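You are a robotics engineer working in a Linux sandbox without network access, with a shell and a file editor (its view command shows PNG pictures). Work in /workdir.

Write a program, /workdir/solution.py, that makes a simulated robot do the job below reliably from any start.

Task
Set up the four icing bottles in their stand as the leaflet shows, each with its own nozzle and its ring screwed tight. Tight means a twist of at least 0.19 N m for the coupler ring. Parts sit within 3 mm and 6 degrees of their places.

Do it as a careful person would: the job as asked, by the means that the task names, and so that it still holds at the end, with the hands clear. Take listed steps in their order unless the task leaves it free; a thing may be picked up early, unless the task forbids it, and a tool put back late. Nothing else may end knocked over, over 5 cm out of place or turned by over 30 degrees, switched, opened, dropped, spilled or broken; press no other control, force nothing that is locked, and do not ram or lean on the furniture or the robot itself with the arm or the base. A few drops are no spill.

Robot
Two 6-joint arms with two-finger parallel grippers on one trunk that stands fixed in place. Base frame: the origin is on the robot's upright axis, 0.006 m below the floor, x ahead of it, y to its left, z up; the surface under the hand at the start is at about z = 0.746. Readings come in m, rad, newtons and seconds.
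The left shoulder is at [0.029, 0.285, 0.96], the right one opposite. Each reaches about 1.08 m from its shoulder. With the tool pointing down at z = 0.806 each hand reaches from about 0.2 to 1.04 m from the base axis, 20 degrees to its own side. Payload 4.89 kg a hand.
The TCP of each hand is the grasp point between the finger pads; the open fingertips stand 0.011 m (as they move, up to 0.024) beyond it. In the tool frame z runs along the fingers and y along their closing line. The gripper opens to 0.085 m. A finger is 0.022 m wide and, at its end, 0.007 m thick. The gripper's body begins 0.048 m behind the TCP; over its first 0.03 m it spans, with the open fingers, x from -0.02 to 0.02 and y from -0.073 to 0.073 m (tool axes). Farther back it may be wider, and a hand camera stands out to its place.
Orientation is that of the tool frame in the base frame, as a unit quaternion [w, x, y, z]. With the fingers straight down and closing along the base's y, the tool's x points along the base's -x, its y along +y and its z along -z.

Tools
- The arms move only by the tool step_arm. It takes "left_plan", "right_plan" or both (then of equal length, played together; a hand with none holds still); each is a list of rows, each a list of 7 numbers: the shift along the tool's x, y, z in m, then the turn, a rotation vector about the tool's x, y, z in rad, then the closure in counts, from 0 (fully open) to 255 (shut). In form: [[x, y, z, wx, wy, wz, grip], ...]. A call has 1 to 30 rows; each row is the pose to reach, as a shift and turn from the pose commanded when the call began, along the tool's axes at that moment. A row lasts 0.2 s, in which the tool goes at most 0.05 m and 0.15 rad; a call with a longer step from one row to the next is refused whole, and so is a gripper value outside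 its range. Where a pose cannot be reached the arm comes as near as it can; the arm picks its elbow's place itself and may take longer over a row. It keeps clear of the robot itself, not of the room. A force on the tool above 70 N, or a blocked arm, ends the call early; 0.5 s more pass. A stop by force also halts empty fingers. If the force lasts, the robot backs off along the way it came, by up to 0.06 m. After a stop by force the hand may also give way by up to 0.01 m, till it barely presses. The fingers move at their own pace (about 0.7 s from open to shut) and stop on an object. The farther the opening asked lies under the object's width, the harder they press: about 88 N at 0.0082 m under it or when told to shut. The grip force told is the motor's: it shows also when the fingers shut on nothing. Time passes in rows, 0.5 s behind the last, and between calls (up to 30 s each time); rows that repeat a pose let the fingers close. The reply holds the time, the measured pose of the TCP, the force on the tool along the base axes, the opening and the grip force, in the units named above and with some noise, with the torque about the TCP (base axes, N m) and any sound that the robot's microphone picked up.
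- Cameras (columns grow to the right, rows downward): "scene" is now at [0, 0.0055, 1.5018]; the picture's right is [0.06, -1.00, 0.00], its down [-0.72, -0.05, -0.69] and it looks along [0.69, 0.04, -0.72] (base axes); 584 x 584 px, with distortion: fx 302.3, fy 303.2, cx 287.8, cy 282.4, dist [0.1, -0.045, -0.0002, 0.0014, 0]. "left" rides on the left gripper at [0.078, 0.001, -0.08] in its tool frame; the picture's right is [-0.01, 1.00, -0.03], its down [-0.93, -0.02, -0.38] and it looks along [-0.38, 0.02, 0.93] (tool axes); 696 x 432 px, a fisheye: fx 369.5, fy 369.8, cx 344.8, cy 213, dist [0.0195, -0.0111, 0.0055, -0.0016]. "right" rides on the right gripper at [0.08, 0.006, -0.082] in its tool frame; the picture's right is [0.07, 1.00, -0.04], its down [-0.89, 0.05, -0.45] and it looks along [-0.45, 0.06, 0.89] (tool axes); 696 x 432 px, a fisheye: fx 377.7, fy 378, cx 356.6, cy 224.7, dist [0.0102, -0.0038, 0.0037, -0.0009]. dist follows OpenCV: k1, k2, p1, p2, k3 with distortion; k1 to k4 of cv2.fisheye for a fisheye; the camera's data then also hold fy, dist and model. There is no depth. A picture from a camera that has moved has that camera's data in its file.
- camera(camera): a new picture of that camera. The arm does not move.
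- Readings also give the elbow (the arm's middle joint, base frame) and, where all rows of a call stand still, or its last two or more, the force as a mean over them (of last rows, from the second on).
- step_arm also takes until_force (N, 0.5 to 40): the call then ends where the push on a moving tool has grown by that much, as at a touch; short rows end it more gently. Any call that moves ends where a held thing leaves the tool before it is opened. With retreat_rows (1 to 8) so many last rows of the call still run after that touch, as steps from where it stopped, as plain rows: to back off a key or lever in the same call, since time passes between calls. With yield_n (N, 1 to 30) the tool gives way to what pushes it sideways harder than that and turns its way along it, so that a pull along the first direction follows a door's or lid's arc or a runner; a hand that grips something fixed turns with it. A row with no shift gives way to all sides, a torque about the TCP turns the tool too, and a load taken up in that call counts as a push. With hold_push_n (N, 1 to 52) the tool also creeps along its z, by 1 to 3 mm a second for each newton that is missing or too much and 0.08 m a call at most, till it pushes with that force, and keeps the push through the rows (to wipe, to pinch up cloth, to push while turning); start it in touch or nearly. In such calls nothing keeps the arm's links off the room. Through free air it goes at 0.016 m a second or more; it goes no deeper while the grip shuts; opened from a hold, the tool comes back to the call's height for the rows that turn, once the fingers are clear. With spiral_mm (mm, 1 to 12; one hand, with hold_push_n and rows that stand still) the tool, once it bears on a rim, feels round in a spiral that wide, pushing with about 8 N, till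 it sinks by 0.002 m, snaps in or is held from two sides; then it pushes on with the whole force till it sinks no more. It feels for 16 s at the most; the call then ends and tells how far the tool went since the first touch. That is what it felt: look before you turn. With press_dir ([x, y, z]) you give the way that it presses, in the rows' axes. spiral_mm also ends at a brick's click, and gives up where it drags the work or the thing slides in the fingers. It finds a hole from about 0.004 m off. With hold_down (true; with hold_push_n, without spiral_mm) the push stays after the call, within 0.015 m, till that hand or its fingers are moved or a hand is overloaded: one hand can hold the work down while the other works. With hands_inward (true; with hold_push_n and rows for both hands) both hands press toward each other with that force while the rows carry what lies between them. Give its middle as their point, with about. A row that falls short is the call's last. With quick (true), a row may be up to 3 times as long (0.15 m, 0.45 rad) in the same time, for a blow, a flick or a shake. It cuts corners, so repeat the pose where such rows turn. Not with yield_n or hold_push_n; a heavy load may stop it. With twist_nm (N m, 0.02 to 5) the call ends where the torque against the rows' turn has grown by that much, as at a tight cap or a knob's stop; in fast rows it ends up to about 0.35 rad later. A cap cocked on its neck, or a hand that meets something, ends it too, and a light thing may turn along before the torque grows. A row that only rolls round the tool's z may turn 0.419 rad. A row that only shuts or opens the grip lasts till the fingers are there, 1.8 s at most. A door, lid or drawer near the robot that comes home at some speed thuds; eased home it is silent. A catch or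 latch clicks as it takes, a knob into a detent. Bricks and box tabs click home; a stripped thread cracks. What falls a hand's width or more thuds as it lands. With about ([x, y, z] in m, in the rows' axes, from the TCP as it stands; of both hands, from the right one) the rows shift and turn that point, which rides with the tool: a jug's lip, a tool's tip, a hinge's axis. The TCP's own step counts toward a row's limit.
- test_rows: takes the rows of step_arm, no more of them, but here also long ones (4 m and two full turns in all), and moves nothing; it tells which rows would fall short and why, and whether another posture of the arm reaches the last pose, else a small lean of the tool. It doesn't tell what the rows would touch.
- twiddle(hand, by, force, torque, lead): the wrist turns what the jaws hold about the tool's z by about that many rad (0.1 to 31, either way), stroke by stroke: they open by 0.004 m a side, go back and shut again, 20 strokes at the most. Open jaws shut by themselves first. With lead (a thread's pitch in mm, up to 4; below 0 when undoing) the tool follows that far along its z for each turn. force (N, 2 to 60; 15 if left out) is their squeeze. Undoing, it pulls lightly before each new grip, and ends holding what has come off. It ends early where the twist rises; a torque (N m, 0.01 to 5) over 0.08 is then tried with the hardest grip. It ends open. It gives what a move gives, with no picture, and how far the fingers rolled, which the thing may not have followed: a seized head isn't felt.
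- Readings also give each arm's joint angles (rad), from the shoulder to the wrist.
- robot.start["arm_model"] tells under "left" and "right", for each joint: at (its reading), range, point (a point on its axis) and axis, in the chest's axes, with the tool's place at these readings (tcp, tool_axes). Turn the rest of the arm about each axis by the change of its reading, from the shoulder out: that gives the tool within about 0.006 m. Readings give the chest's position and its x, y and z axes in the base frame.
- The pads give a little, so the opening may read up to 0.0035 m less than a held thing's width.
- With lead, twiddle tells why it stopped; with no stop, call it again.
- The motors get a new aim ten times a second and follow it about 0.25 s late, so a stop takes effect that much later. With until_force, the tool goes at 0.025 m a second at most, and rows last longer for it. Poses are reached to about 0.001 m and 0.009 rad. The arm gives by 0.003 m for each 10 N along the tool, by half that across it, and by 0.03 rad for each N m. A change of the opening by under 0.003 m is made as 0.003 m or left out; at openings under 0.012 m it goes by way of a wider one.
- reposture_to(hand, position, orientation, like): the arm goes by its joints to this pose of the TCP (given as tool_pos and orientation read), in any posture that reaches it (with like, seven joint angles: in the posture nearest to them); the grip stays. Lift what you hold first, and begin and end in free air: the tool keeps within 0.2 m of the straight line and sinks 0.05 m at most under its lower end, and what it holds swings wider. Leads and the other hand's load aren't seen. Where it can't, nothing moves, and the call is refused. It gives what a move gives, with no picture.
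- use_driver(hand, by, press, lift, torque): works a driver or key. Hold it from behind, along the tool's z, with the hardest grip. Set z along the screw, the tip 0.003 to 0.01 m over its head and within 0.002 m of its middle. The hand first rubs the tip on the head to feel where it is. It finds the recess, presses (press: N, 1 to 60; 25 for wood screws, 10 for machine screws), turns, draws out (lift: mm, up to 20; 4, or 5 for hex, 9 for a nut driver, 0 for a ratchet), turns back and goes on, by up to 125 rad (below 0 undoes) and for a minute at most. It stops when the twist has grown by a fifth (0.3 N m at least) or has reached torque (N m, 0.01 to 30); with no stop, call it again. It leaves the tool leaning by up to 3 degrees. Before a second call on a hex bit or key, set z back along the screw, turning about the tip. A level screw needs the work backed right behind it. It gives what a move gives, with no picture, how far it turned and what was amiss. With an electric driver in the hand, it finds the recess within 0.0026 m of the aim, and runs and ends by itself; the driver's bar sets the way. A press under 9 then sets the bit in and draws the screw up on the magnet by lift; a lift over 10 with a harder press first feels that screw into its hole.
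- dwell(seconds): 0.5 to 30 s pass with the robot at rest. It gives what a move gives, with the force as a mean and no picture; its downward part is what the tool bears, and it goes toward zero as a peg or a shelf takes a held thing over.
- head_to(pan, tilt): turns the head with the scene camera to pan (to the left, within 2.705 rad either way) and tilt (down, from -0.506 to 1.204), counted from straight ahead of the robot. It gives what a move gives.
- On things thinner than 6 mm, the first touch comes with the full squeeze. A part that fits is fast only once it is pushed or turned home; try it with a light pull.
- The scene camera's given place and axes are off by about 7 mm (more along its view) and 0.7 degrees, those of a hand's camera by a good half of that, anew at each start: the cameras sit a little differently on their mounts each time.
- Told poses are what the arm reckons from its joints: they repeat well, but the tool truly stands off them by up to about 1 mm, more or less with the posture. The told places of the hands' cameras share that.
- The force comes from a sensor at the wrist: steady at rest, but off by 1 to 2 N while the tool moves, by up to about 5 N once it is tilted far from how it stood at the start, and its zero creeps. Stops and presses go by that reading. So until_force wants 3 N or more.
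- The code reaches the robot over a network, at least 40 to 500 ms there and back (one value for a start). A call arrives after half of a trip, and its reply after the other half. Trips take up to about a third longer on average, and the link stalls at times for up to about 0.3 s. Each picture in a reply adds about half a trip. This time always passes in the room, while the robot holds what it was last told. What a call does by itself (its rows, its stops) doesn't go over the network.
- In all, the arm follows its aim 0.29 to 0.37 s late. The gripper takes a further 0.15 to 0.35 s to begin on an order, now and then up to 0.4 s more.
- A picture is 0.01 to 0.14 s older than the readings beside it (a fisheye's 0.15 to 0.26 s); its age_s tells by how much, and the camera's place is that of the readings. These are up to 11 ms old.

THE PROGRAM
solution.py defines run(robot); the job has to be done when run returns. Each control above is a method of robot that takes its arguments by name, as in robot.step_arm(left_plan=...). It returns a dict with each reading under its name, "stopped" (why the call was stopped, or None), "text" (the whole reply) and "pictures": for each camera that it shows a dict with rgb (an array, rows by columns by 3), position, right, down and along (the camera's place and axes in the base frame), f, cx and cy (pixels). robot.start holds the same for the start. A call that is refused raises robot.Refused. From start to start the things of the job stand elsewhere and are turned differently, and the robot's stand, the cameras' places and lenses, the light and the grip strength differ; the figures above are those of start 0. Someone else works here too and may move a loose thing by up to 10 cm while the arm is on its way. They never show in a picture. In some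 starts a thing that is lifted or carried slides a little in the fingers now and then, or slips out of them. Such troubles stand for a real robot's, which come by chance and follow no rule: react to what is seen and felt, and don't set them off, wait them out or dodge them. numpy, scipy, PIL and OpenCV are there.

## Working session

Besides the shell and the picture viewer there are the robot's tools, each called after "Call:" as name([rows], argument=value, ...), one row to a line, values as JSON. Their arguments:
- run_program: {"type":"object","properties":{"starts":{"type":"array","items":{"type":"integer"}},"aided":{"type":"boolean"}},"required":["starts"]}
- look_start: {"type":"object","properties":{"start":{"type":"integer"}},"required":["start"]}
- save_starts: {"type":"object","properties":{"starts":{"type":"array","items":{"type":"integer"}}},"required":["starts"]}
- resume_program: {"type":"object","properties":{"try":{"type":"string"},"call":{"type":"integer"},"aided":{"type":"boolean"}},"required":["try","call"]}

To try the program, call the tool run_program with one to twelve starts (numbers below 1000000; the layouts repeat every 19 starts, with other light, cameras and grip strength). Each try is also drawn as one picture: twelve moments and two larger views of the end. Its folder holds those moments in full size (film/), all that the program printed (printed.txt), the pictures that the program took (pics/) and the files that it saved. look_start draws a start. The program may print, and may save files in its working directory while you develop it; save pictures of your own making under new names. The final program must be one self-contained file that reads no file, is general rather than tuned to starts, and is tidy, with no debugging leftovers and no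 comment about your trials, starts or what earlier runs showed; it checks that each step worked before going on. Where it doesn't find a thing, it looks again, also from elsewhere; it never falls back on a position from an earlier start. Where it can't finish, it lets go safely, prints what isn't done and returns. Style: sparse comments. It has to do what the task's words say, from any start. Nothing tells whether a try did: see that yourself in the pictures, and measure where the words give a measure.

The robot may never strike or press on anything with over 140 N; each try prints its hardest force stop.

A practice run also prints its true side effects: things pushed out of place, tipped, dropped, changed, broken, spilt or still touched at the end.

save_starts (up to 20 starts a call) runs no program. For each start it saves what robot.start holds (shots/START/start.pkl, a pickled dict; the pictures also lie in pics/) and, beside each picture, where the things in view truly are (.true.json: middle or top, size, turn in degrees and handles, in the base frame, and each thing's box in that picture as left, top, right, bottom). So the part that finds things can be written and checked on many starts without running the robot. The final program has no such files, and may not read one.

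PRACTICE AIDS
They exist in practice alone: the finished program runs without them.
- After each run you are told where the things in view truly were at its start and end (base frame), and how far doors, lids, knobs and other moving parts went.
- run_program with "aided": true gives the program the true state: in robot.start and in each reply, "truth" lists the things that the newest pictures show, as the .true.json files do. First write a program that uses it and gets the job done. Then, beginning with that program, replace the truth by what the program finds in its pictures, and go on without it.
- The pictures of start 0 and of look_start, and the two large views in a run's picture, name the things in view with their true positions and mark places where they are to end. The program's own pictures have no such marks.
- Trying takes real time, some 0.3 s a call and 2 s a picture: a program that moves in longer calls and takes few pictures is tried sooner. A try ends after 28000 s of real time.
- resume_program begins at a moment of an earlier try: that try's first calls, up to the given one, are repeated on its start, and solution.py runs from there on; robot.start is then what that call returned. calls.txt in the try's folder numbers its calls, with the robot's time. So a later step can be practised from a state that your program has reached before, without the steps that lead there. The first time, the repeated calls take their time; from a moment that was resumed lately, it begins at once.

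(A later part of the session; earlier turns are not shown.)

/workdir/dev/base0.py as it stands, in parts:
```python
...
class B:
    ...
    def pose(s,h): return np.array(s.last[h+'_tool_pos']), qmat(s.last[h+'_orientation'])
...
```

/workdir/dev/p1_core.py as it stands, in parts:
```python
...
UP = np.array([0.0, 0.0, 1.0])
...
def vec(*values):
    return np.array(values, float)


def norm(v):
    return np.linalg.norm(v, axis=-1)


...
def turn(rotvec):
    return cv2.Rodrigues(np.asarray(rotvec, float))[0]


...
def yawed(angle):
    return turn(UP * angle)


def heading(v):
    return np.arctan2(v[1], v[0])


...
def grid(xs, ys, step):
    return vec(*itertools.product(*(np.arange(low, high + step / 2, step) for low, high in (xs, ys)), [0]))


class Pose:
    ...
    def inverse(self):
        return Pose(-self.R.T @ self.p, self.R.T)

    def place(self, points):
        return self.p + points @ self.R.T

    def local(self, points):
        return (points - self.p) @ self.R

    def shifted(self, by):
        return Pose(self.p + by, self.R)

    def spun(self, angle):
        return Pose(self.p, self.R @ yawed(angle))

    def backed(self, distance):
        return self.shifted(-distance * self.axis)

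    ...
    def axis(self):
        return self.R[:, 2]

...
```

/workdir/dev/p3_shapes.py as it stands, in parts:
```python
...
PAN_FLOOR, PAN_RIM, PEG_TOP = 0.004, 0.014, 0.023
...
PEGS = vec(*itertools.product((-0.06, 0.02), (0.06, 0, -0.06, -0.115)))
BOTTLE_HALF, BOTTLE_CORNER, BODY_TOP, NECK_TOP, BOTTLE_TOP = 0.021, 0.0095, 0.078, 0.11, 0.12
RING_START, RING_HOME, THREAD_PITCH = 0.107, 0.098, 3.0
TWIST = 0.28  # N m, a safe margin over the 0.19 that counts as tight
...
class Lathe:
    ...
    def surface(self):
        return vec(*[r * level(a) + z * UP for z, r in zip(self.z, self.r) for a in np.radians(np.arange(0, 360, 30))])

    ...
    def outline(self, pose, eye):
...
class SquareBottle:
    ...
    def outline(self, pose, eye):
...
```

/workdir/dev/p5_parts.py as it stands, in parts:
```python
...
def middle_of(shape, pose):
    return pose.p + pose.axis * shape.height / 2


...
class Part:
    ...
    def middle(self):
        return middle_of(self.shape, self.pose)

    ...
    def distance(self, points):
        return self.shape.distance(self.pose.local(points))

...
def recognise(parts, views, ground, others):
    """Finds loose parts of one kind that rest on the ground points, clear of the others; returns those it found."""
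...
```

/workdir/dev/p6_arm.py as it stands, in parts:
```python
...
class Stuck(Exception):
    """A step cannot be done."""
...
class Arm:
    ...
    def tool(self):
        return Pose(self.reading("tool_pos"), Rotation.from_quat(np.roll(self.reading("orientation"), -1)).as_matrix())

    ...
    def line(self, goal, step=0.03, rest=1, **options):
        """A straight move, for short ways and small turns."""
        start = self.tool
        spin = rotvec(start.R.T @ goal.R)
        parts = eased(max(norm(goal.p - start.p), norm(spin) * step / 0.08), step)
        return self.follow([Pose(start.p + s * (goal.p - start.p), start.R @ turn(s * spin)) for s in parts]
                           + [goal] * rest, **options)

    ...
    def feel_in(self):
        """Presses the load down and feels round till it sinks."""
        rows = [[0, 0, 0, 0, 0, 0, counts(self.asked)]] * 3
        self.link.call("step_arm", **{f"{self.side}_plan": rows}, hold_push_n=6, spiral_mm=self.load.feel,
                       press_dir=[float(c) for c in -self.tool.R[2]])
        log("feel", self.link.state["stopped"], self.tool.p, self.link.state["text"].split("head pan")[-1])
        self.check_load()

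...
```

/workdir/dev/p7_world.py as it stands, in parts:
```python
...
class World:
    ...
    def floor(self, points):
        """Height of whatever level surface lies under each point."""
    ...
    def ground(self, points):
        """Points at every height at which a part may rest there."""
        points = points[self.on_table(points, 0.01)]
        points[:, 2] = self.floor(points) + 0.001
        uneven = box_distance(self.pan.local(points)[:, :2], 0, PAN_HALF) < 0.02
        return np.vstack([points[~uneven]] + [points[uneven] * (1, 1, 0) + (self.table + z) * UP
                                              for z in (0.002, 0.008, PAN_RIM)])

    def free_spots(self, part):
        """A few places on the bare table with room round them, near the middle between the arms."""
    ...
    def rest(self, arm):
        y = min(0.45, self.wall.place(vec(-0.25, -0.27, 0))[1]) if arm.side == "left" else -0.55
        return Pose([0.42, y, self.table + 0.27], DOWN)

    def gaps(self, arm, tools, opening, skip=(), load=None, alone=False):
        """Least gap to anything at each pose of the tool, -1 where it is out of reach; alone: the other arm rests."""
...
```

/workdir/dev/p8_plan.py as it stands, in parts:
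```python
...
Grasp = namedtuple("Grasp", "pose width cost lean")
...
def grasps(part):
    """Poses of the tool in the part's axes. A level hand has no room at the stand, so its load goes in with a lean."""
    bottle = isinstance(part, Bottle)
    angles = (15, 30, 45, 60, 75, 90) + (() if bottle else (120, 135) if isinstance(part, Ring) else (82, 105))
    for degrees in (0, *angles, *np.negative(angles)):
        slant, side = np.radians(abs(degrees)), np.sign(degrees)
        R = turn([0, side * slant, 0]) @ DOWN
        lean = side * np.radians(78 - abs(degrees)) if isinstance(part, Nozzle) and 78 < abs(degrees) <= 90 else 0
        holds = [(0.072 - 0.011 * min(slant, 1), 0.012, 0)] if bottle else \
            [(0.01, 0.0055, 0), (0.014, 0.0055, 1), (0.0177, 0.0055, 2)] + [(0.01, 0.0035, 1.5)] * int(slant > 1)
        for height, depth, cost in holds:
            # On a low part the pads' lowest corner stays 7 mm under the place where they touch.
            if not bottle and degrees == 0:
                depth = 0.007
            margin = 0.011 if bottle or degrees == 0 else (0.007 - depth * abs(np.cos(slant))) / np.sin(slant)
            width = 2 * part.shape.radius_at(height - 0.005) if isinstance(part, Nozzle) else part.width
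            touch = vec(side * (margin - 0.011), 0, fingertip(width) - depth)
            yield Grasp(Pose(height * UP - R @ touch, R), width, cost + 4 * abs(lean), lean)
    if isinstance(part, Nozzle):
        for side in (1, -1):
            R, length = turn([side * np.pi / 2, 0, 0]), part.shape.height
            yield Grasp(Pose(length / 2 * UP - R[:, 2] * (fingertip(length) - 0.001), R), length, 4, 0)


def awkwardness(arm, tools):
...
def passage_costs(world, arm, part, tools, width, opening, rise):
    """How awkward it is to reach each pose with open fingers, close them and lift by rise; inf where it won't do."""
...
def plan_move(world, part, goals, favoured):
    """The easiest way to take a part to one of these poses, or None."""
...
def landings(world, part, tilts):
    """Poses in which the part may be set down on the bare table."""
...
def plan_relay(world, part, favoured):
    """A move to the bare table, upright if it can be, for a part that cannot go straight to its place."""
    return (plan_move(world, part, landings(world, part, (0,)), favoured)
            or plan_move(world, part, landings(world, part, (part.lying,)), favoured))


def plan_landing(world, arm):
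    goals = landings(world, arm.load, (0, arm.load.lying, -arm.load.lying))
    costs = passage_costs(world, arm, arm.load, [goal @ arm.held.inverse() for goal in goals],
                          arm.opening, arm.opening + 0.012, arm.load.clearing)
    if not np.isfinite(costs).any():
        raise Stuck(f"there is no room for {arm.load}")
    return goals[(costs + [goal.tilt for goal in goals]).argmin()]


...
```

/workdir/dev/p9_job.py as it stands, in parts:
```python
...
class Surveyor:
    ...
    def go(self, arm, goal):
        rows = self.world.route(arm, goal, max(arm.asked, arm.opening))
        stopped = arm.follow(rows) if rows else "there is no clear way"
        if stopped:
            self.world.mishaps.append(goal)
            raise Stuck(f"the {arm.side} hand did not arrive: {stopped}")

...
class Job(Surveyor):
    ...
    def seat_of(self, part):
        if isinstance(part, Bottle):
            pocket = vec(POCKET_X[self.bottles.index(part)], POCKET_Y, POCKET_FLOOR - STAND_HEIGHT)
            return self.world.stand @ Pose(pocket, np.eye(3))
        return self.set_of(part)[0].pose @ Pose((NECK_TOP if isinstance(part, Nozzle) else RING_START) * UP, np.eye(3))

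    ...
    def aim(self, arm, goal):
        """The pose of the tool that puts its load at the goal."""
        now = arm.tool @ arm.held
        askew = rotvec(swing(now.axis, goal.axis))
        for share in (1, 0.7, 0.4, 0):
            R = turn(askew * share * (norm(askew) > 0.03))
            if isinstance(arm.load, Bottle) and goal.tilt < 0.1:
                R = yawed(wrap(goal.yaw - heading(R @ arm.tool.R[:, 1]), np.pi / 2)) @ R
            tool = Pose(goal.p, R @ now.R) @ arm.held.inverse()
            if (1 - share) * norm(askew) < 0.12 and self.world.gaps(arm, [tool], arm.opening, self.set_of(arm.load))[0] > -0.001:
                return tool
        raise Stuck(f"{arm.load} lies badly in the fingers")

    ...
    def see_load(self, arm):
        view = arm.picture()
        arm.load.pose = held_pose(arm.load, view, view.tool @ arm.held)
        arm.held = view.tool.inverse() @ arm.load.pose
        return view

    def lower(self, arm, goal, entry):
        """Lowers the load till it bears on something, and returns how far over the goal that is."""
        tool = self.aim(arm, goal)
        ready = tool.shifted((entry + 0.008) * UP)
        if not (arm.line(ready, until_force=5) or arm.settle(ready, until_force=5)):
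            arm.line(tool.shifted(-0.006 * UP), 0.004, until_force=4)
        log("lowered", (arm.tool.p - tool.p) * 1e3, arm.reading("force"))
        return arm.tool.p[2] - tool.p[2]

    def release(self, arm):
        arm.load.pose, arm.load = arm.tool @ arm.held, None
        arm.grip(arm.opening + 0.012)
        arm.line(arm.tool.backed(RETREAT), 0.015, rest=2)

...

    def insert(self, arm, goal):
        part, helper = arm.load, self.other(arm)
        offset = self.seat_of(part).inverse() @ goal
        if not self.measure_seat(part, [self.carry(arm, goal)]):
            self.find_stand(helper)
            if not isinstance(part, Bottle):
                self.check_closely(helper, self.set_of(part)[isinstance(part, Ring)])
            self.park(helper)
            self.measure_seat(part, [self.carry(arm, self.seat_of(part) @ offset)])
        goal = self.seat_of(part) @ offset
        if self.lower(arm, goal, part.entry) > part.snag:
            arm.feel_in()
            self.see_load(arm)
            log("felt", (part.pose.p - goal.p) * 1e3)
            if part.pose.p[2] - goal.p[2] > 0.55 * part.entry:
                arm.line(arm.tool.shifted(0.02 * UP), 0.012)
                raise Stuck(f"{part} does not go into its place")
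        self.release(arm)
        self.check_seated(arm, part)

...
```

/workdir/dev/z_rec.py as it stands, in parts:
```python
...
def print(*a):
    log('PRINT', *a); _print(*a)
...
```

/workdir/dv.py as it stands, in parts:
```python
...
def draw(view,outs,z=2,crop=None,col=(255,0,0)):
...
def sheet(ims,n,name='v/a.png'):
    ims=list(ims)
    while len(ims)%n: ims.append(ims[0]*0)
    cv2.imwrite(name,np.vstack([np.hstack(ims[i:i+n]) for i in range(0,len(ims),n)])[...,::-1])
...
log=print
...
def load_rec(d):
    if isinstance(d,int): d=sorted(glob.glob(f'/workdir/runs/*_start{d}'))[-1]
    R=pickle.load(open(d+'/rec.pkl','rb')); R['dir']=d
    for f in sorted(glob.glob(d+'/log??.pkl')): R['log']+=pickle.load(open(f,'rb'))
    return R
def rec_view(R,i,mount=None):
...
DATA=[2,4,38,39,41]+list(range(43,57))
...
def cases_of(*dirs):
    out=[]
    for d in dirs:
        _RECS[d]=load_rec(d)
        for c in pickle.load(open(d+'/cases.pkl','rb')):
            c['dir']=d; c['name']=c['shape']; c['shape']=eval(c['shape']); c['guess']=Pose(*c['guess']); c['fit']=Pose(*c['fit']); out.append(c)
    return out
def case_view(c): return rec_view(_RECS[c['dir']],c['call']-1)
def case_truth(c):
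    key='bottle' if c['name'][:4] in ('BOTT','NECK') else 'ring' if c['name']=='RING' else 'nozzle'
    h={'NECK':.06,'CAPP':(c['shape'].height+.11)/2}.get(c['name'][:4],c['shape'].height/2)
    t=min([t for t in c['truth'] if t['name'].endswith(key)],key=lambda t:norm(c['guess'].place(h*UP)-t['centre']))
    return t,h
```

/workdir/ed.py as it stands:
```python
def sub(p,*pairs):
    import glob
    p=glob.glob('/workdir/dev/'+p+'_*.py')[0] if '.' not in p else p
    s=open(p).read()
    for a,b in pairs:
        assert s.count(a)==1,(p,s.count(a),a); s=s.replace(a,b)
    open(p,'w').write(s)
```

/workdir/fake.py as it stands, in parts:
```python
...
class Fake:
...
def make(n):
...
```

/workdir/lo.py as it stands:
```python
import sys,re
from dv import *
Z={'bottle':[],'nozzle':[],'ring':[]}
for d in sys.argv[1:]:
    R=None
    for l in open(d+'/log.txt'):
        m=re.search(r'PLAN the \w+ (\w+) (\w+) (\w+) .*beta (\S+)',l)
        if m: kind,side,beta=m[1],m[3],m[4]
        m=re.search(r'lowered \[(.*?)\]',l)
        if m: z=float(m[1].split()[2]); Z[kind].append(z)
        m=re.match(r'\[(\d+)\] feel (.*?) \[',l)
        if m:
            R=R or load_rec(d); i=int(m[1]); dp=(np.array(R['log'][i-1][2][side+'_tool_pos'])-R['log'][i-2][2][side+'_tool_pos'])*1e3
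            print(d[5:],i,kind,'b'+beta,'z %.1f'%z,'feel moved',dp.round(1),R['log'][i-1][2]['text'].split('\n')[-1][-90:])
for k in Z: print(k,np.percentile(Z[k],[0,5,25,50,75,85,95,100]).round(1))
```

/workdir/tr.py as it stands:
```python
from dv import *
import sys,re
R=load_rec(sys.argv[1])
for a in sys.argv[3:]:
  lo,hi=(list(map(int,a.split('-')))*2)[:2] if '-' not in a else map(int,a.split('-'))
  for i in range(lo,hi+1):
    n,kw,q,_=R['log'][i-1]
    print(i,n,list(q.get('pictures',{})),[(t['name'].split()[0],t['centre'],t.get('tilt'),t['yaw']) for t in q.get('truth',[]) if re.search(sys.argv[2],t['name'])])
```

View /workdir/runs/020_start130/film.png

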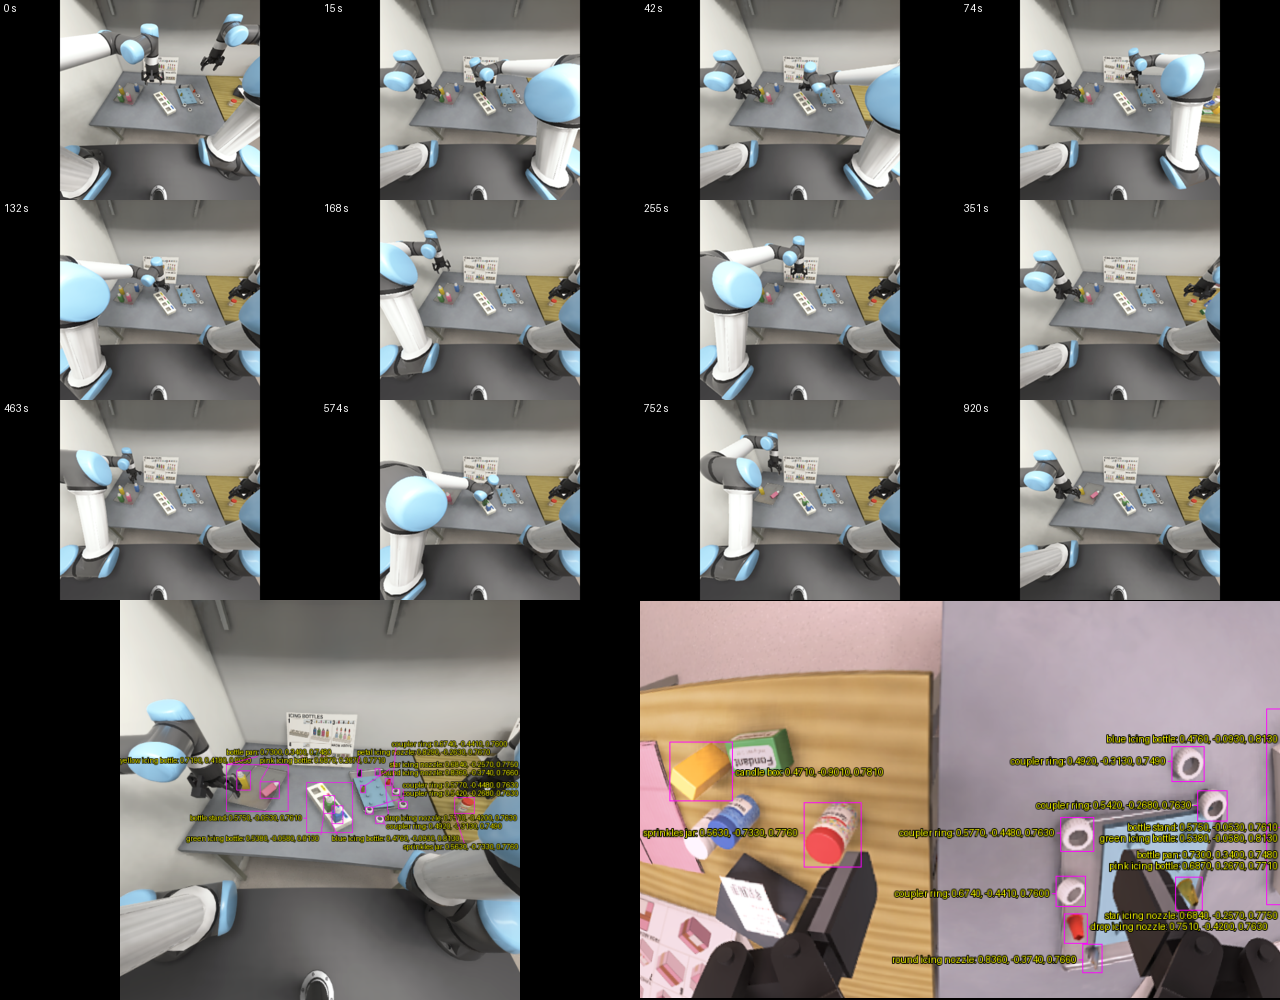

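```bash
cd /workdir && cat > rb.py <<'E'
# rebuild a Job on the kinematic stand-in from a recorded run at a call
from dv import *
from fake import Fake
import re
def rebuild(d,call):
    R=load_rec(d); f=Fake(R['start']); j=Job(f); w=j.world
    for n,kw,q,_ in R['log'][:call]:
        f.st.update({k:v for k,v in q.items() if k!='pictures'})
    j.link.state.update({k:v for k,v in f.st.items() if k!='pictures'})
    c=[c for c in pickle.load(open(d+'/cases.pkl','rb')) if c['call']<=call][-1]
    w.stand=Pose(*c['stand']); w.table=w.stand.p[2]-.04; w.unknown_below=0.; w.doubt=.02
    l=[l for l in open(d+'/log.txt') if '] scenes' in l][-1]
    a=[np.array(x.split(),float) for x in re.findall(r'\[([^\]]*)\]',l)[1:]]
    w.wall,w.leaflet,w.pan=[Pose([*x[:2],w.table+z],yawed(x[2])) for x,z in zip(a,(0,0,PAN_RIM))]
    for arm in j.arms: arm.mount[:]=R['kept']['mounts'][arm.side]; arm.white=R['kept']['whites'][arm.side]; arm.check_load=lambda:None
    i=[i for i,l in enumerate(R['log']) if l[0]=='camera' and l[1]['camera']=='scene'][-1]
    w.scenes=[rec_view(R,i)]
    for p,q in zip(w.parts,c['parts']):
        if q: p.pose=Pose(*q); p.known=True
    for p in w.parts:
        if p.known and norm((p.pose.p-j.seat_of(p).p))<.012: p.seated=True
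    def views(lo,hi):
        out=[]
        for i in range(lo-1,hi):
            if R['log'][i][0]=='camera':
                v=rec_view(R,i); v.white=R['kept']['whites'][R['log'][i][1]['camera']]; out.append(v)
        return out
    return R,f,j,w,views
E
cat > t18.py <<'E'
from rb import *
R,f,j,w,views=rebuild('runs/020_start130',207)
print(w.wall.p,w.wall.yaw,w.pan.p,w.pan.yaw)
vs=views(200,207); part=j.bottles[2]; part.pose=None
g=w.ground(vec(.68,.27,0)+grid((-.1,.1),(-.1,.1),.003))
print(recognise([part],vs,g,[]),part.pose.p,part.pose.R,w.table)
sheet([draw(v,[part.shape.outline(part.pose,v.eye)],crop=(part.middle,130)) for v in vs],2)
print(w.free_spots(part))
seat=j.seat_of(part)
for grasp in grasps(part):
  for arm in j.arms:
    picks=[part.pose.spun(s)@grasp.pose for s in np.radians([0,90,180,270])]
    places=[seat.spun(s)@grasp.pose for s in np.radians([0,90,180,270])]
    print(arm.side,'%.0f'%np.degrees(np.arctan2(-grasp.pose.axis[0],-grasp.pose.axis[2])),awkwardness(arm,picks).round(1),w.gaps(arm,picks,.055,(part,),alone=True),passage_costs(w,arm,part,picks,.042,.055,.03).round(1),passage_costs(w,arm,part,places,.042,.054,.046).round(1))
print(plan_relay(w,part,j.left))
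E
python3 t18.py
```

```text
[0.7    0.584  0.7415] -0.0873 [ 0.7    -0.3     0.7555] -1.5
[<dv.Bottle object at 0x7f18ae10ec10>] [0.6387 0.3022 0.7692] [[ 0.4255  0.4089  0.8073]
 [ 0.5761  0.5656 -0.5901]
 [-0.6979  0.7162  0.0051]] 0.7414962572374117
[array([0.52  , 0.07  , 0.7415]), array([0.6   , 0.13  , 0.7415]), array([0.7   , 0.13  , 0.7415]), array([0.5   , 0.17  , 0.7415])]
left -0 [inf inf inf inf] [-1. -1. -1. -1.] [inf inf inf inf] [0.6 2.9 0.5 2.5]
right -0 [inf inf inf inf] [-1. -1. -1. -1.] [inf inf inf inf] [0.5 2.5 inf 2.5]
left 15 [inf inf inf inf] [-1. -1. -1. -1.] [inf inf inf inf] [0.5 inf 0.7 inf]
right 15 [inf inf inf inf] [-1. -1. -1. -1.] [inf inf inf inf] [0.5 inf inf inf]
left 30 [inf inf 1.9 inf] [-1.     -1.     -0.0225 -1.    ] [inf inf inf inf] [0.8 3.4 3.6 3. ]
right 30 [inf inf 3.2 inf] [-1.     -1.     -0.0156 -1.    ] [inf inf inf inf] [0.8 3.  inf 3. ]
left 45 [inf 1.7 1.7 inf] [-1.     -0.008  -0.0086 -1.    ] [inf inf inf inf] [1.2 2.4 inf inf]
right 45 [inf inf 1.7 inf] [-1.     -1.     -0.0086 -1.    ] [inf inf inf inf] [inf 2.2 inf 2. ]
left 60 [inf  1. inf inf] [-1.     -0.0068 -1.     -1.    ] [inf inf inf inf] [1.7 3.  inf inf]
right 60 [inf inf 0.9 inf] [-1.     -1.     -0.0074 -1.    ] [inf inf inf inf] [inf inf inf 2.6]
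left 75 [inf 0.8 inf inf] [-1.     -0.0124 -1.     -1.    ] [inf inf inf inf] [inf inf inf inf]
right 75 [inf inf 0.7 inf] [-1.     -1.     -0.0058 -1.    ] [inf inf inf inf] [inf inf inf 3.5]
left 90 [inf 0.7 1.2 inf] [-1.     -0.0424 -0.004  -1.    ] [inf inf inf inf] [inf inf inf inf]
right 90 [inf inf 0.7 inf] [-1.     -1.     -0.0278 -1.    ] [inf inf inf inf] [inf inf inf inf]
left -15 [inf inf inf inf] [-1. -1. -1. -1.] [inf inf inf inf] [2.1 inf 0.7 inf]
right -15 [inf inf inf inf] [-1. -1. -1. -1.] [inf inf inf inf] [1.4 inf inf inf]
left -30 [1.5 inf inf inf] [-0.0092 -1.     -1.     -1.    ] [inf inf inf inf] [inf 3.6 1.  3. ]
right -30 [2.6 inf inf inf] [-0.0092 -1.     -1.     -1.    ] [inf inf inf inf] [inf 3.1 inf 3. ]
left -45 [1.1 inf inf 1.5] [-0.0086 -1.     -1.     -0.008 ] [inf inf inf inf] [inf inf 1.6 2. ]
right -45 [1.5 inf inf inf] [-0.0086 -1.     -1.     -1.    ] [inf inf inf inf] [inf 2.1 inf 2.2]
left -60 [0.9 inf inf 0.8] [-0.0074 -1.     -1.     -0.0068] [inf inf inf inf] [inf inf inf 2.5]
right -60 [0.8 inf inf inf] [-0.0074 -1.     -1.     -1.    ] [inf inf inf inf] [inf 2.8 inf inf]
left -75 [0.7 inf inf 0.6] [-0.0058 -1.     -1.     -0.0124] [inf inf inf inf] [inf inf inf inf]
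right -75 [0.7 inf inf inf] [-0.0058 -1.     -1.     -1.    ] [inf inf inf inf] [inf inf inf inf]
left -90 [0.6 inf inf 0.6] [-0.004  -1.     -1.     -0.0424] [inf inf inf inf] [inf inf inf inf]
right -90 [0.6 inf inf inf] [-0.0278 -1.     -1.     -1.    ] [inf inf inf inf] [inf inf inf inf]
None
```

View /workdir/v/a.png

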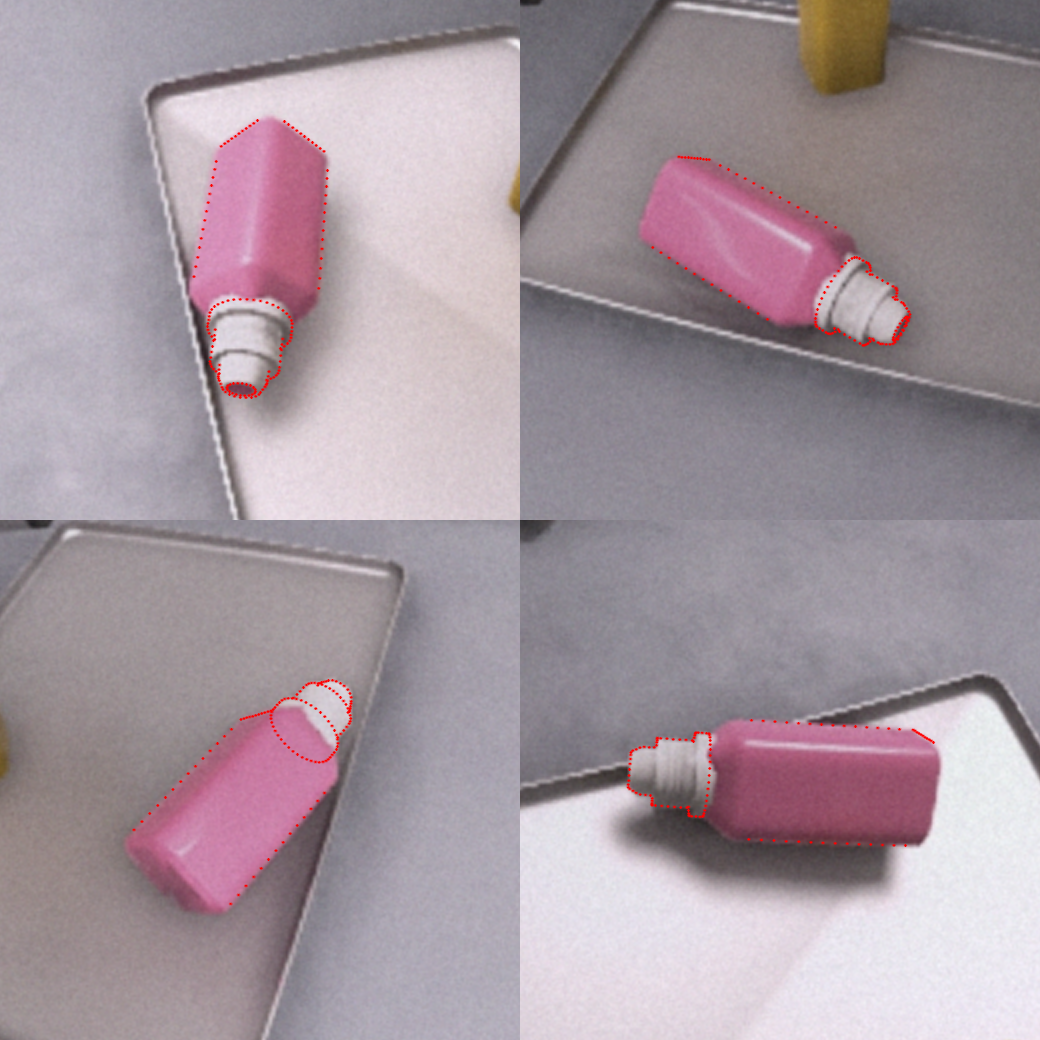

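```bash
cd /workdir && python3 tr.py runs/020_start125 'petal|pink' 170 178 183 190 | cut -c1-250; python3 lo.py runs/020*| tail -40; cat > t19.py <<'E'
from dv import *
cs=[c for c in cases_of('runs/020_start125') if c['call'] in (178,183,212,214) and c['where']=='see_load']
seen={}
for c in cs: seen.setdefault(c['call'],[]).append(c)
ims=[]
for k,l in seen.items():
    v=case_view(l[0]); b=max(l,key=lambda c:c['support'])
    t,h=case_truth(b); print(k,[round(c['support'],2) for c in l],(l[0]['guess'].place(h*UP)-t['centre'])*1e3,(b['fit'].place(h*UP)-t['centre'])*1e3,t.get('tilt'),t)
    ims+=[draw(v,[b['shape'].outline(p,v.eye)],z=4,crop=(middle_of(b['shape'],l[0]['guess']),60)) for p in (l[0]['guess'],b['fit'])]
sheet([ims[i] for i in (0,2,4,6,1,3,5,7)],4)
E
python3 t19.py
```

```text
170 camera ['right'] [('pink', [0.558, -0.02, 0.807], 0, 53.0), ('petal', [0.783, -0.458, 0.753], 87, -10.0)]
178 camera ['right'] [('pink', [0.558, -0.02, 0.807], 0, 53.0), ('petal', [0.557, -0.021, 0.92], 0, -82.0)]
183 camera ['right'] [('pink', [0.558, -0.019, 0.808], 2, 53.0), ('petal', [0.554, -0.024, 0.888], 8, -81.0)]
190 camera ['right'] [('pink', [0.558, -0.021, 0.807], 0, 53.0), ('petal', [0.557, -0.021, 0.879], 0, -93.0)]
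020_start118 312 ring b-15 z 3.3 feel moved [-1.7 -1.  -1.4] head pan, tilt: [0.232, 0.812]
020_start118 357 ring b-0 z 3.3 feel moved [ 0.1  0.6 -4.3] head pan, tilt: [0.232, 0.812]
020_start120 201 ring b-0 z 5.0 feel moved [-0.7  0.8 -3.5] head pan, tilt: [-0.082, 0.819]
020_start120 287 ring b-0 z 3.7 feel moved [-1.9 -0.9 -1. ] head pan, tilt: [-0.082, 0.819]
020_start121 283 ring b-0 z 3.7 feel moved [ 0.  -2.  -1.4] head pan, tilt: [0.138, 0.916]
020_start121 327 ring b15 z 3.0 feel moved [ 0.2 -0.3 -2.3] head pan, tilt: [0.138, 0.916]
020_start123 88 bottle b30 z 23.5 feel moved [ -0.4   1.  -24.6] ank and bears again, or is held from two sides; the commanded pose is now the measured one
020_start124 261 ring b-0 z 3.7 feel moved [-0.8  0.8  0. ] head pan, tilt: [0.08, 0.93]
020_start125 182 nozzle b-75 z 11.9 feel moved [-0.9  2.  -1.6] head pan, tilt: [-0.108, 1.025]
020_start129 132 nozzle b-30 z 12.6 feel moved [  2.5   0.3 -10. ] ank and bears again, or is held from two sides; the commanded pose is now the measured one
020_start129 277 ring b-15 z 3.7 feel moved [ 1.2 -0.9 -4.1] head pan, tilt: [0.047, 0.775]
020_start130 177 bottle b15 z 30.1 feel moved [ -1.7   1.  -24.4] ank and bears again, or is held from two sides; the commanded pose is now the measured one
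020_start131 363 ring b-0 z 3.4 feel moved [ 1.5 -1.7  0.3] head pan, tilt: [0.182, 0.906]
bottle [-1.1 -0.5  0.4  0.9  1.4  2.3  6.9 30.1]
nozzle [-3.9 -1.3 -0.5 -0.2  0.3  1.1  2.9 12.6]
ring [-0.9 -0.7  0.1  1.4  2.7  3.3  3.7  5. ]
178 [np.float64(0.67), np.float64(0.67)] [1.5635 1.1181 0.5777] [1.7036 1.3626 0.2465] 0 {'name': 'petal icing nozzle', 'centre': [0.557, -0.021, 0.92], 'size': [0.026, 0.026, 0.044], 'yaw': -82.0, 'tilt': 0, 'foot_top_z': [0.898, 0.942]}
183 [np.float64(0.34), np.float64(0.75)] [3.6413 5.3547 1.0052] [1.3736 1.9806 0.7906] 8 {'name': 'petal icing nozzle', 'centre': [0.554, -0.024, 0.888], 'size': [0.026, 0.026, 0.044], 'yaw': -81.0, 'tilt': 8, 'foot_top_z': [0.864, 0.913]}
212 [np.float64(0.54), np.float64(0.81)] [ 1.9152  1.7426 -0.6129] [-2.2526 -4.123  -1.9497] 19 {'name': 'drop icing nozzle', 'centre': [0.503, 0.022, 0.92], 'size': [0.026, 0.026, 0.036], 'yaw': -51.0, 'tilt': 19, 'foot_top_z': [0.897, 0.942]}
214 [np.float64(0.7), np.float64(0.81)] [ 3.0732 -0.5219 -3.5704] [ 1.8662  0.539  -3.4582] 101 {'name': 'drop icing nozzle', 'centre': [0.494, -0.129, 0.79], 'size': [0.026, 0.026, 0.036], 'yaw': -84.0, 'tilt': 101, 'foot_top_z': [0.771, 0.809]}
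```

View /workdir/v/a.png

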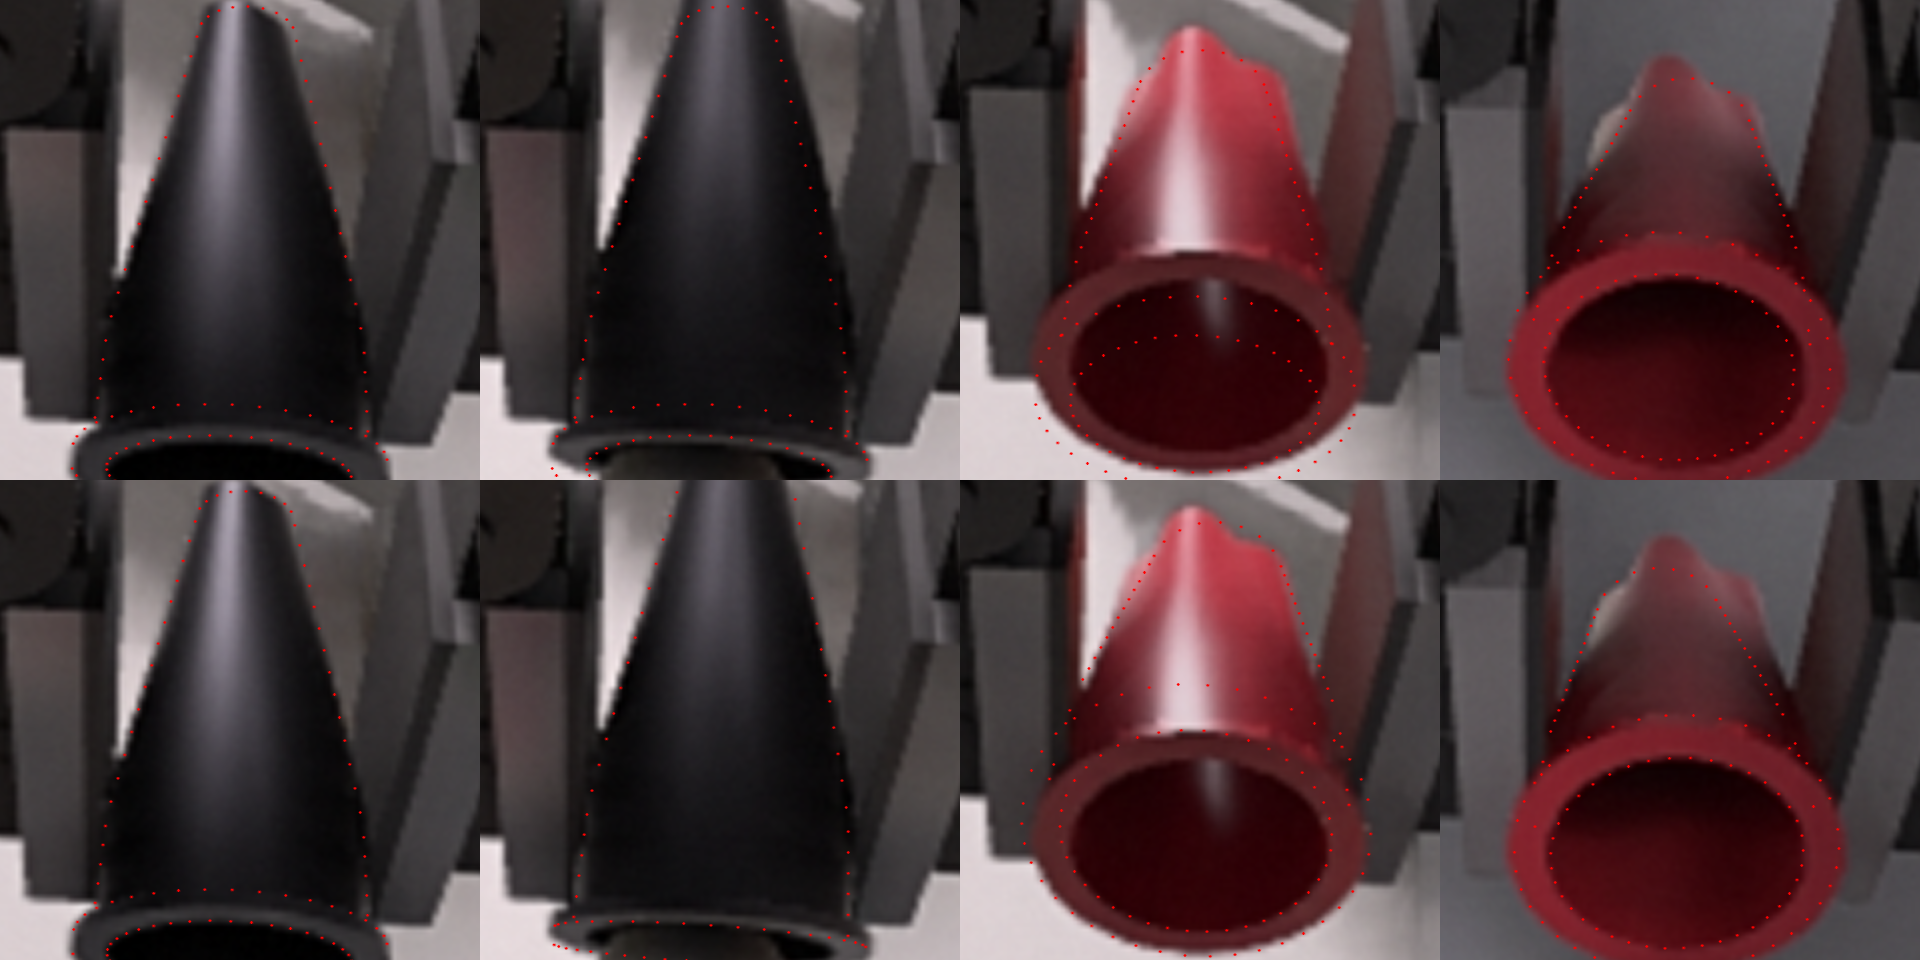

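```bash
cd /workdir && python3 - <<'E'
from ed import sub
sub('p8',
 ("""            yield Grasp(Pose(height * UP - R @ touch, R), width, cost + 4 * abs(lean), lean)
""","""            yield Grasp(Pose(height * UP - R @ touch, R), width, cost + 4 * abs(lean), lean)
            if bottle:
                R = yawed(np.pi / 4) @ R
                yield Grasp(Pose(height * UP - R @ touch, R), BOTTLE_DIAGONAL, 4, 0)
"""),
 ("""    goals = landings(world, arm.load, (0, arm.load.lying, -arm.load.lying))
    costs = passage_costs(world, arm, arm.load, [goal @ arm.held.inverse() for goal in goals],
                          arm.opening, arm.opening + 0.012, arm.load.clearing)
    if not np.isfinite(costs).any():
        raise Stuck(f"there is no room for {arm.load}")
    return goals[(costs + [goal.tilt for goal in goals]).argmin()]
""","""    \"\"\"Where to set down the load as it lies in the fingers, which may meet the table just before it does.\"\"\"
    goals = landings(world, arm.load, (0, arm.load.lying, -arm.load.lying))
    for rise in (0, 0.005, 0.012):
        costs = passage_costs(world, arm, arm.load, [goal.shifted(rise * UP) @ arm.held.inverse() for goal in goals],
                              arm.opening, arm.opening + 0.012, arm.load.clearing)
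        if np.isfinite(costs).any():
            return goals[(costs + [goal.tilt for goal in goals]).argmin()].shifted(rise * UP)
    raise Stuck(f"there is no room for {arm.load}")
"""))
sub('p3',
 ("BOTTLE_HALF, BOTTLE_CORNER, BODY_TOP, NECK_TOP, BOTTLE_TOP = 0.021, 0.0095, 0.078, 0.11, 0.12\n",
  "BOTTLE_HALF, BOTTLE_CORNER, BOTTLE_DIAGONAL = 0.021, 0.0095, 0.0515\nBODY_TOP, NECK_TOP, BOTTLE_TOP = 0.078, 0.11, 0.12\n"))
sub('p9',
 ("heading(R @ arm.tool.R[:, 1]), np.pi / 2)) @ R","heading(R @ arm.tool.R[:, 1]), np.pi / 4)) @ R"),
 ("arm.line(tool.shifted(-0.006 * UP), 0.004, until_force=4)","arm.line(tool.shifted(-0.006 * UP), min(entry / 6, 0.004), until_force=4)"),
 ("""        goal = self.seat_of(part) @ offset
        if self.lower(arm, goal, part.entry) > part.snag:
            arm.feel_in()
            self.see_load(arm)
            log("felt", (part.pose.p - goal.p) * 1e3)
            if part.pose.p[2] - goal.p[2] > 0.55 * part.entry:
                arm.line(arm.tool.shifted(0.02 * UP), 0.012)
                raise Stuck(f"{part} does not go into its place")
        self.release(arm)
""","""        self.ease_in(arm, self.seat_of(part) @ offset)
        self.release(arm)
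"""),
 ("""    def insert(self, arm, goal):
""","""    def ease_in(self, arm, goal):
        part = arm.load
        for _ in range(3):
            if self.lower(arm, goal, part.entry) < part.snag:
                return
            before = arm.tool @ arm.held
            arm.feel_in()
            self.see_load(arm)
            log("felt", (part.pose.p - goal.p) * 1e3)
            if part.pose.p[2] - goal.p[2] < 0.55 * part.entry:
                return
            arm.line(arm.tool.shifted(0.015 * UP), 0.012)
            # A part that bears on one side of its rim tips away from where it has to go.
            goal = goal.shifted(np.clip(0.01 * (before.axis - part.pose.axis), -0.0025, 0.0025) * (1, 1, 0))
        raise Stuck(f"{part} does not go into its place")

    def insert(self, arm, goal):
"""))
E
python3 t18.py | tail -1; cat >> t18.py <<'E'
print(plan_move(w,part,[seat.spun(a) for a in np.radians([0,90,180,270])],j.left))
E
python3 t18.py | tail -1; ls v/world*; cat t17.py | head -40
```

```text
Plan(cost=np.float64(6.430087608264166), arm=<dv.Arm object at 0x7f6ecdb502f0>, grasp=<dv.Pose object at 0x7f6ecd35c9b0>, width=0.0515, opening=0.0645, spin=np.float64(4.71238898038469), goal=<dv.Pose object at 0x7f6ecd226b70>)
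Plan(cost=np.float64(6.884350687570655), arm=<dv.Arm object at 0x7fbb886682f0>, grasp=<dv.Pose object at 0x7fbb87ee9e50>, width=0.0515, opening=0.0645, spin=np.float64(4.71238898038469), goal=<dv.Pose object at 0x7fbb87f07410>)
v/world2.pkl
v/world38.pkl
v/world39.pkl
v/world4.pkl
v/world41.pkl
v/world43.pkl
v/world44.pkl
v/world45.pkl
v/world46.pkl
v/world47.pkl
v/world48.pkl
v/world49.pkl
v/world50.pkl
v/world51.pkl
v/world52.pkl
v/world53.pkl
v/world54.pkl
v/world55.pkl
v/world56.pkl
from dv import *
import os,dv
for f in sorted(glob.glob('runs/01[38]*/cases.pkl')):
    d=os.path.dirname(f); out=[]
    for c in cases_of(d):
        if c['where'] in('carry','check_seated','measure_ring') and c['k']>3:
            R=dv._RECS[d]; v=case_view(c); v.white=R['kept']['whites'][R['log'][c['call']-1][1]['camera']]
            w=World([]); w.stand=Pose(*c['stand']); w.parts=[Bottle(x,BOTTLE) for x in COLOURS]+[Nozzle(m,CONES[m]) for m in NOZZLES]+[Ring('white',RING) for _ in COLOURS]
            for p,q in zip(w.parts,c['parts']): p.pose=q and Pose(*q); p.known=bool(q)
            w.parts[c['k']].pose=c['guess']
            b=w.parts[c['k']%4]
            col=colour_of([v],BOTTLE,b.pose,w.hider(b))
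            ch=lambda x:(x/np.sum(x)-1/3)
            cs=[unit(ch(col))@unit(ch(vec(*TINTS[t]))) for t in COLOURS]
            out.append((cs[c['k']%4],norm(ch(col)),np.argmax(cs)==c['k']%4,b.tint,c['call'],col.round(2)))
    dv._RECS.clear()
    print(d[5:],len(out),'min cos %.2f min chroma %.3f'%(min(o[0] for o in out),min(o[1] for o in out)),[o[3:] for o in out if o[0]<.8])
```

```bash
cd /workdir && python3 - <<'E'
from ed import sub
sub('p8',
 ("""    turns = [yawed(a) @ turn([0, np.radians(tilt), 0]) for tilt in tilts for a in np.radians(np.arange(0, 360, 30))]
""","""    angles = itertools.product(range(0, 360, 30), tilts, (0, 45) if isinstance(part, Bottle) else (0,))
    turns = Rotation.from_euler("ZYZ", list(angles), degrees=True).as_matrix()
"""))
E
cat > mc.py <<'E'
from fake import *
seed=int(sys.argv[1]); N=int(sys.argv[2]); rng=np.random.default_rng(seed); res=Counter()
def sample(rng):
  while True:
    n=rng.choice(DATA); f,j,w=make(n); k=rng.integers(12); part=w.parts[k]
    for p in w.parts[:k]: p.pose=j.seat_of(p); p.seated=True
    for a in j.arms: r=w.rest(a); f.st[a.side+'_tool_pos']=j.link.state[a.side+'_tool_pos']=r.p
    s=rng.uniform(0,.2) if rng.random()<.6 else rng.uniform(0,1)
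    at=part.middle+s*(j.seat_of(part).p-part.middle)+rng.normal(0,.035,3)
    tilt={Bottle:90,Nozzle:102,Ring:rng.choice([0,180])}[type(part)]
    R=Rotation.from_euler('ZYZ',[rng.uniform(0,360),tilt,rng.choice([0,0,45])],degrees=True).as_matrix()
    pts=np.vstack([part.shape.surface,(part.shape.surface[12:]+part.shape.surface[:-12])/2]) if k>3 else part.shape.surface*(.87,.87,1)
    for z in np.arange(.08,0,-.0005):
        pose=Pose([*at[:2],w.table+z],R).backed(part.shape.height/2)
        if w.distance(pose.place(pts),(part,)).min()<(.0003 if k>3 else .003): break
    P=pose.place(pts); gap=(P[:,2]-w.floor(P)).min(); mid=middle_of(part.shape,pose)
    if gap>.004 or z>.079 or mid[2]-w.floor(mid[None])[0]>part.shape.radius+.008: continue
    part.pose=pose; return n,f,j,w,part
if __name__=='__main__':
  for i in range(N):
    n,f,j,w,part=sample(np.random.default_rng(seed*1000+i)); t0=time.time()
    seat=j.seat_of(part); step = 90 if isinstance(part, Bottle) else 15
    r='direct' if plan_move(w, part, [seat.spun(a) for a in np.radians(np.arange(0, 360, step))], j.busy) else 'relay' if plan_relay(w,part,j.busy) else 'NONE'
    res[type(part).__name__,r]+=1
    if r=='NONE':
        near=min((p for p in w.parts if p is not part),key=lambda p:p.distance(part.middle[None])[0])
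        print(seed*1000+i,n,part,'pan',w.pan.local(part.middle).round(3),'stand',w.stand.local(part.middle).round(3),'near',near,near.seated,near.distance(part.middle[None]).round(3),'%.0fs'%(time.time()-t0),flush=True)
  print(sorted(res.items()))
E
(OMP_NUM_THREADS=1 timeout 560 python3 mc.py 1 110 > v/mc1.txt 2>&1 &  OMP_NUM_THREADS=1 timeout 560 python3 mc.py 2 110 > v/mc2.txt 2>&1; wait); cat v/mc1.txt v/mc2.txt
```

```text
1000 44 the blue bottle pan [-0.738 -0.209  0.007] stand [-0.36   0.221 -0.019] near the yellow bottle False [0.175] 1s
1004 53 the white ring pan [-0.205 -0.198 -0.006] stand [ 0.117  0.095 -0.032] near the yellow bottle True [0.061] 9s
1023 52 the white ring pan [-0.169 -0.094 -0.006] stand [-0.041 -0.155 -0.032] near the white ring False [0.039] 7s
1031 55 the white ring pan [-0.305 -0.17  -0.006] stand [-0.051 -0.088 -0.032] near the green bottle True [0.08] 10s
1032 46 the white ring pan [-0.066 -0.057  0.008] stand [ 0.297  0.028 -0.018] near the white ring False [0.128] 5s
1034 41 the white ring pan [-0.09  -0.109  0.008] stand [-0.228 -0.105 -0.018] near the blue bottle True [0.145] 6s
1039 47 the white ring pan [ 0.089 -0.114 -0.002] stand [-0.299 -0.257 -0.029] near the white ring False [0.169] 4s
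1040 43 the white ring pan [-0.256 -0.114 -0.006] stand [ 0.069 -0.091 -0.032] near the pink bottle True [0.085] 9s
1045 51 the white ring pan [-0.045 -0.161  0.008] stand [-0.022 -0.344 -0.018] near the white ring False [0.123] 5s
1051 49 the white ring pan [ 0.022 -0.219 -0.006] stand [-0.111  0.337 -0.032] near the white ring False [0.116] 4s
1053 43 the white ring pan [ 0.059 -0.092  0.008] stand [ 0.385 -0.097 -0.018] near the white ring False [0.105] 4s
1054 43 the blue bottle pan [-0.601  0.012  0.014] stand [-0.262  0.068 -0.012] near the yellow bottle False [0.063] 1s
1063 46 the white ring pan [-0.033 -0.143  0.008] stand [ 0.318 -0.062 -0.018] near the yellow bottle True [0.202] 5s
1067 2 the white ring pan [-0.004 -0.186 -0.006] stand [ 0.274 -0.18  -0.032] near the yellow bottle True [0.231] 4s
1068 4 the white ring pan [-0.09  -0.047  0.008] stand [ 0.056 -0.27  -0.018] near the white ring False [0.106] 5s
1074 47 the white ring pan [-0.131 -0.177 -0.006] stand [-0.212 -0.045 -0.032] near the blue bottle True [0.097] 6s
1079 52 the white ring pan [-0.21  -0.128 -0.006] stand [-0.082 -0.121 -0.032] near the blue bottle True [0.114] 8s
1080 49 the white ring pan [-0.227 -0.156 -0.006] stand [-0.041  0.09  -0.032] near the green bottle True [0.056] 11s
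1086 51 the white ring pan [-0.078 -0.137  0.008] stand [-0.002 -0.308 -0.018] near the white ring False [0.148] 5s
1090 44 the white ring pan [-0.22   0.043 -0.006] stand [ 0.18   0.021 -0.032] near the yellow bottle True [0.054] 7s
1107 52 the white ring pan [-0.008 -0.132  0.008] stand [-0.047 -0.321 -0.018] near the white ring False [0.051] 5s
[(('Bottle', 'NONE'), 2), (('Bottle', 'direct'), 25), (('Bottle', 'relay'), 14), (('Nozzle', 'direct'), 30), (('Nozzle', 'relay'), 3), (('Ring', 'NONE'), 19), (('Ring', 'direct'), 17)]
2001 2 the gold nozzle pan [ 0.027 -0.095  0.009] stand [ 0.337 -0.107 -0.017] near the white ring False [0.055] 7s
2004 51 the red nozzle pan [-0.131  0.112 -0.004] stand [ 0.242 -0.232 -0.03 ] near the white ring False [0.183] 7s
2007 45 the white ring pan [-0.092 -0.105  0.008] stand [-0.086 -0.23  -0.018] near the white ring False [0.086] 6s
2008 50 the white ring pan [-0.26  -0.118  0.034] stand [-0.015 -0.034  0.008] near the green bottle True [0.027] 11s
2009 55 the pink bottle pan [-0.371 -0.115  0.055] stand [ 0.008 -0.026  0.028] near the green bottle True [0.032] 2s
2016 38 the silver nozzle pan [-0.139 -0.137 -0.006] stand [-0.016  0.134 -0.032] near the white ring False [0.029] 15s
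2018 48 the yellow bottle pan [-0.431 -0.139  0.007] stand [-0.005  0.094 -0.019] near the green bottle True [0.062] 1s
2024 41 the white ring pan [ 0.012 -0.147  0.008] stand [-0.325 -0.054 -0.018] near the white ring False [0.037] 6s
2036 39 the white ring pan [-0.012 -0.23  -0.006] stand [-0.166  0.293 -0.032] near the blue bottle True [0.264] 5s
2038 41 the green bottle pan [-0.741 -0.173  0.014] stand [ 0.425 -0.121 -0.012] near the pink bottle False [0.091] 1s
2045 2 the white ring pan [ 0.043 -0.196 -0.006] stand [ 0.314 -0.207 -0.032] near the white ring False [0.04] 4s
2053 45 the white ring pan [ 0.039 -0.076  0.008] stand [-0.09  -0.364 -0.018] near the blue bottle True [0.356] 5s
2059 45 the yellow bottle pan [-0.543 -0.293  0.007] stand [-0.157  0.253 -0.019] near the blue bottle True [0.223] 1s
2060 39 the white ring pan [-0.229 -0.162 -0.006] stand [-0.043  0.102 -0.032] near the green bottle True [0.068] 10s
2062 55 the white ring pan [-0.155 -0.092 -0.006] stand [ 0.018 -0.243 -0.032] near the white ring False [0.225] 5s
2067 48 the white ring pan [-0.289 -0.168  0.034] stand [-0.022 -0.05   0.008] near the green bottle True [0.042] 11s
2071 44 the white ring pan [-0.11  -0.212 -0.006] stand [ 0.07  -0.235 -0.032] near the white ring False [0.198] 5s
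2075 38 the white ring pan [-0.206 -0.149 -0.006] stand [ 0.003  0.069 -0.032] near the pink bottle True [0.04] 11s
2077 53 the blue bottle pan [-0.607  0.012  0.007] stand [-0.09  -0.308 -0.019] near the green bottle False [0.027] 1s
2087 43 the black nozzle pan [-0.164  0.008 -0.005] stand [ 0.173  0.023 -0.031] near the yellow bottle True [0.047] 9s
2091 2 the pink bottle pan [-0.737  0.152  0.007] stand [-0.282  0.406 -0.019] near the yellow bottle False [0.142] 1s
2093 41 the white ring pan [-0.014 -0.185 -0.006] stand [-0.294 -0.02  -0.032] near the blue bottle True [0.17] 5s
2105 48 the white ring pan [ 0.058 -0.122  0.008] stand [ 0.057 -0.391 -0.018] near the pink bottle True [0.383] 4s
[(('Bottle', 'NONE'), 6), (('Bottle', 'direct'), 25), (('Bottle', 'relay'), 5), (('Nozzle', 'NONE'), 4), (('Nozzle', 'direct'), 32), (('Nozzle', 'relay'), 3), (('Ring', 'NONE'), 13), (('Ring', 'direct'), 22)]
```

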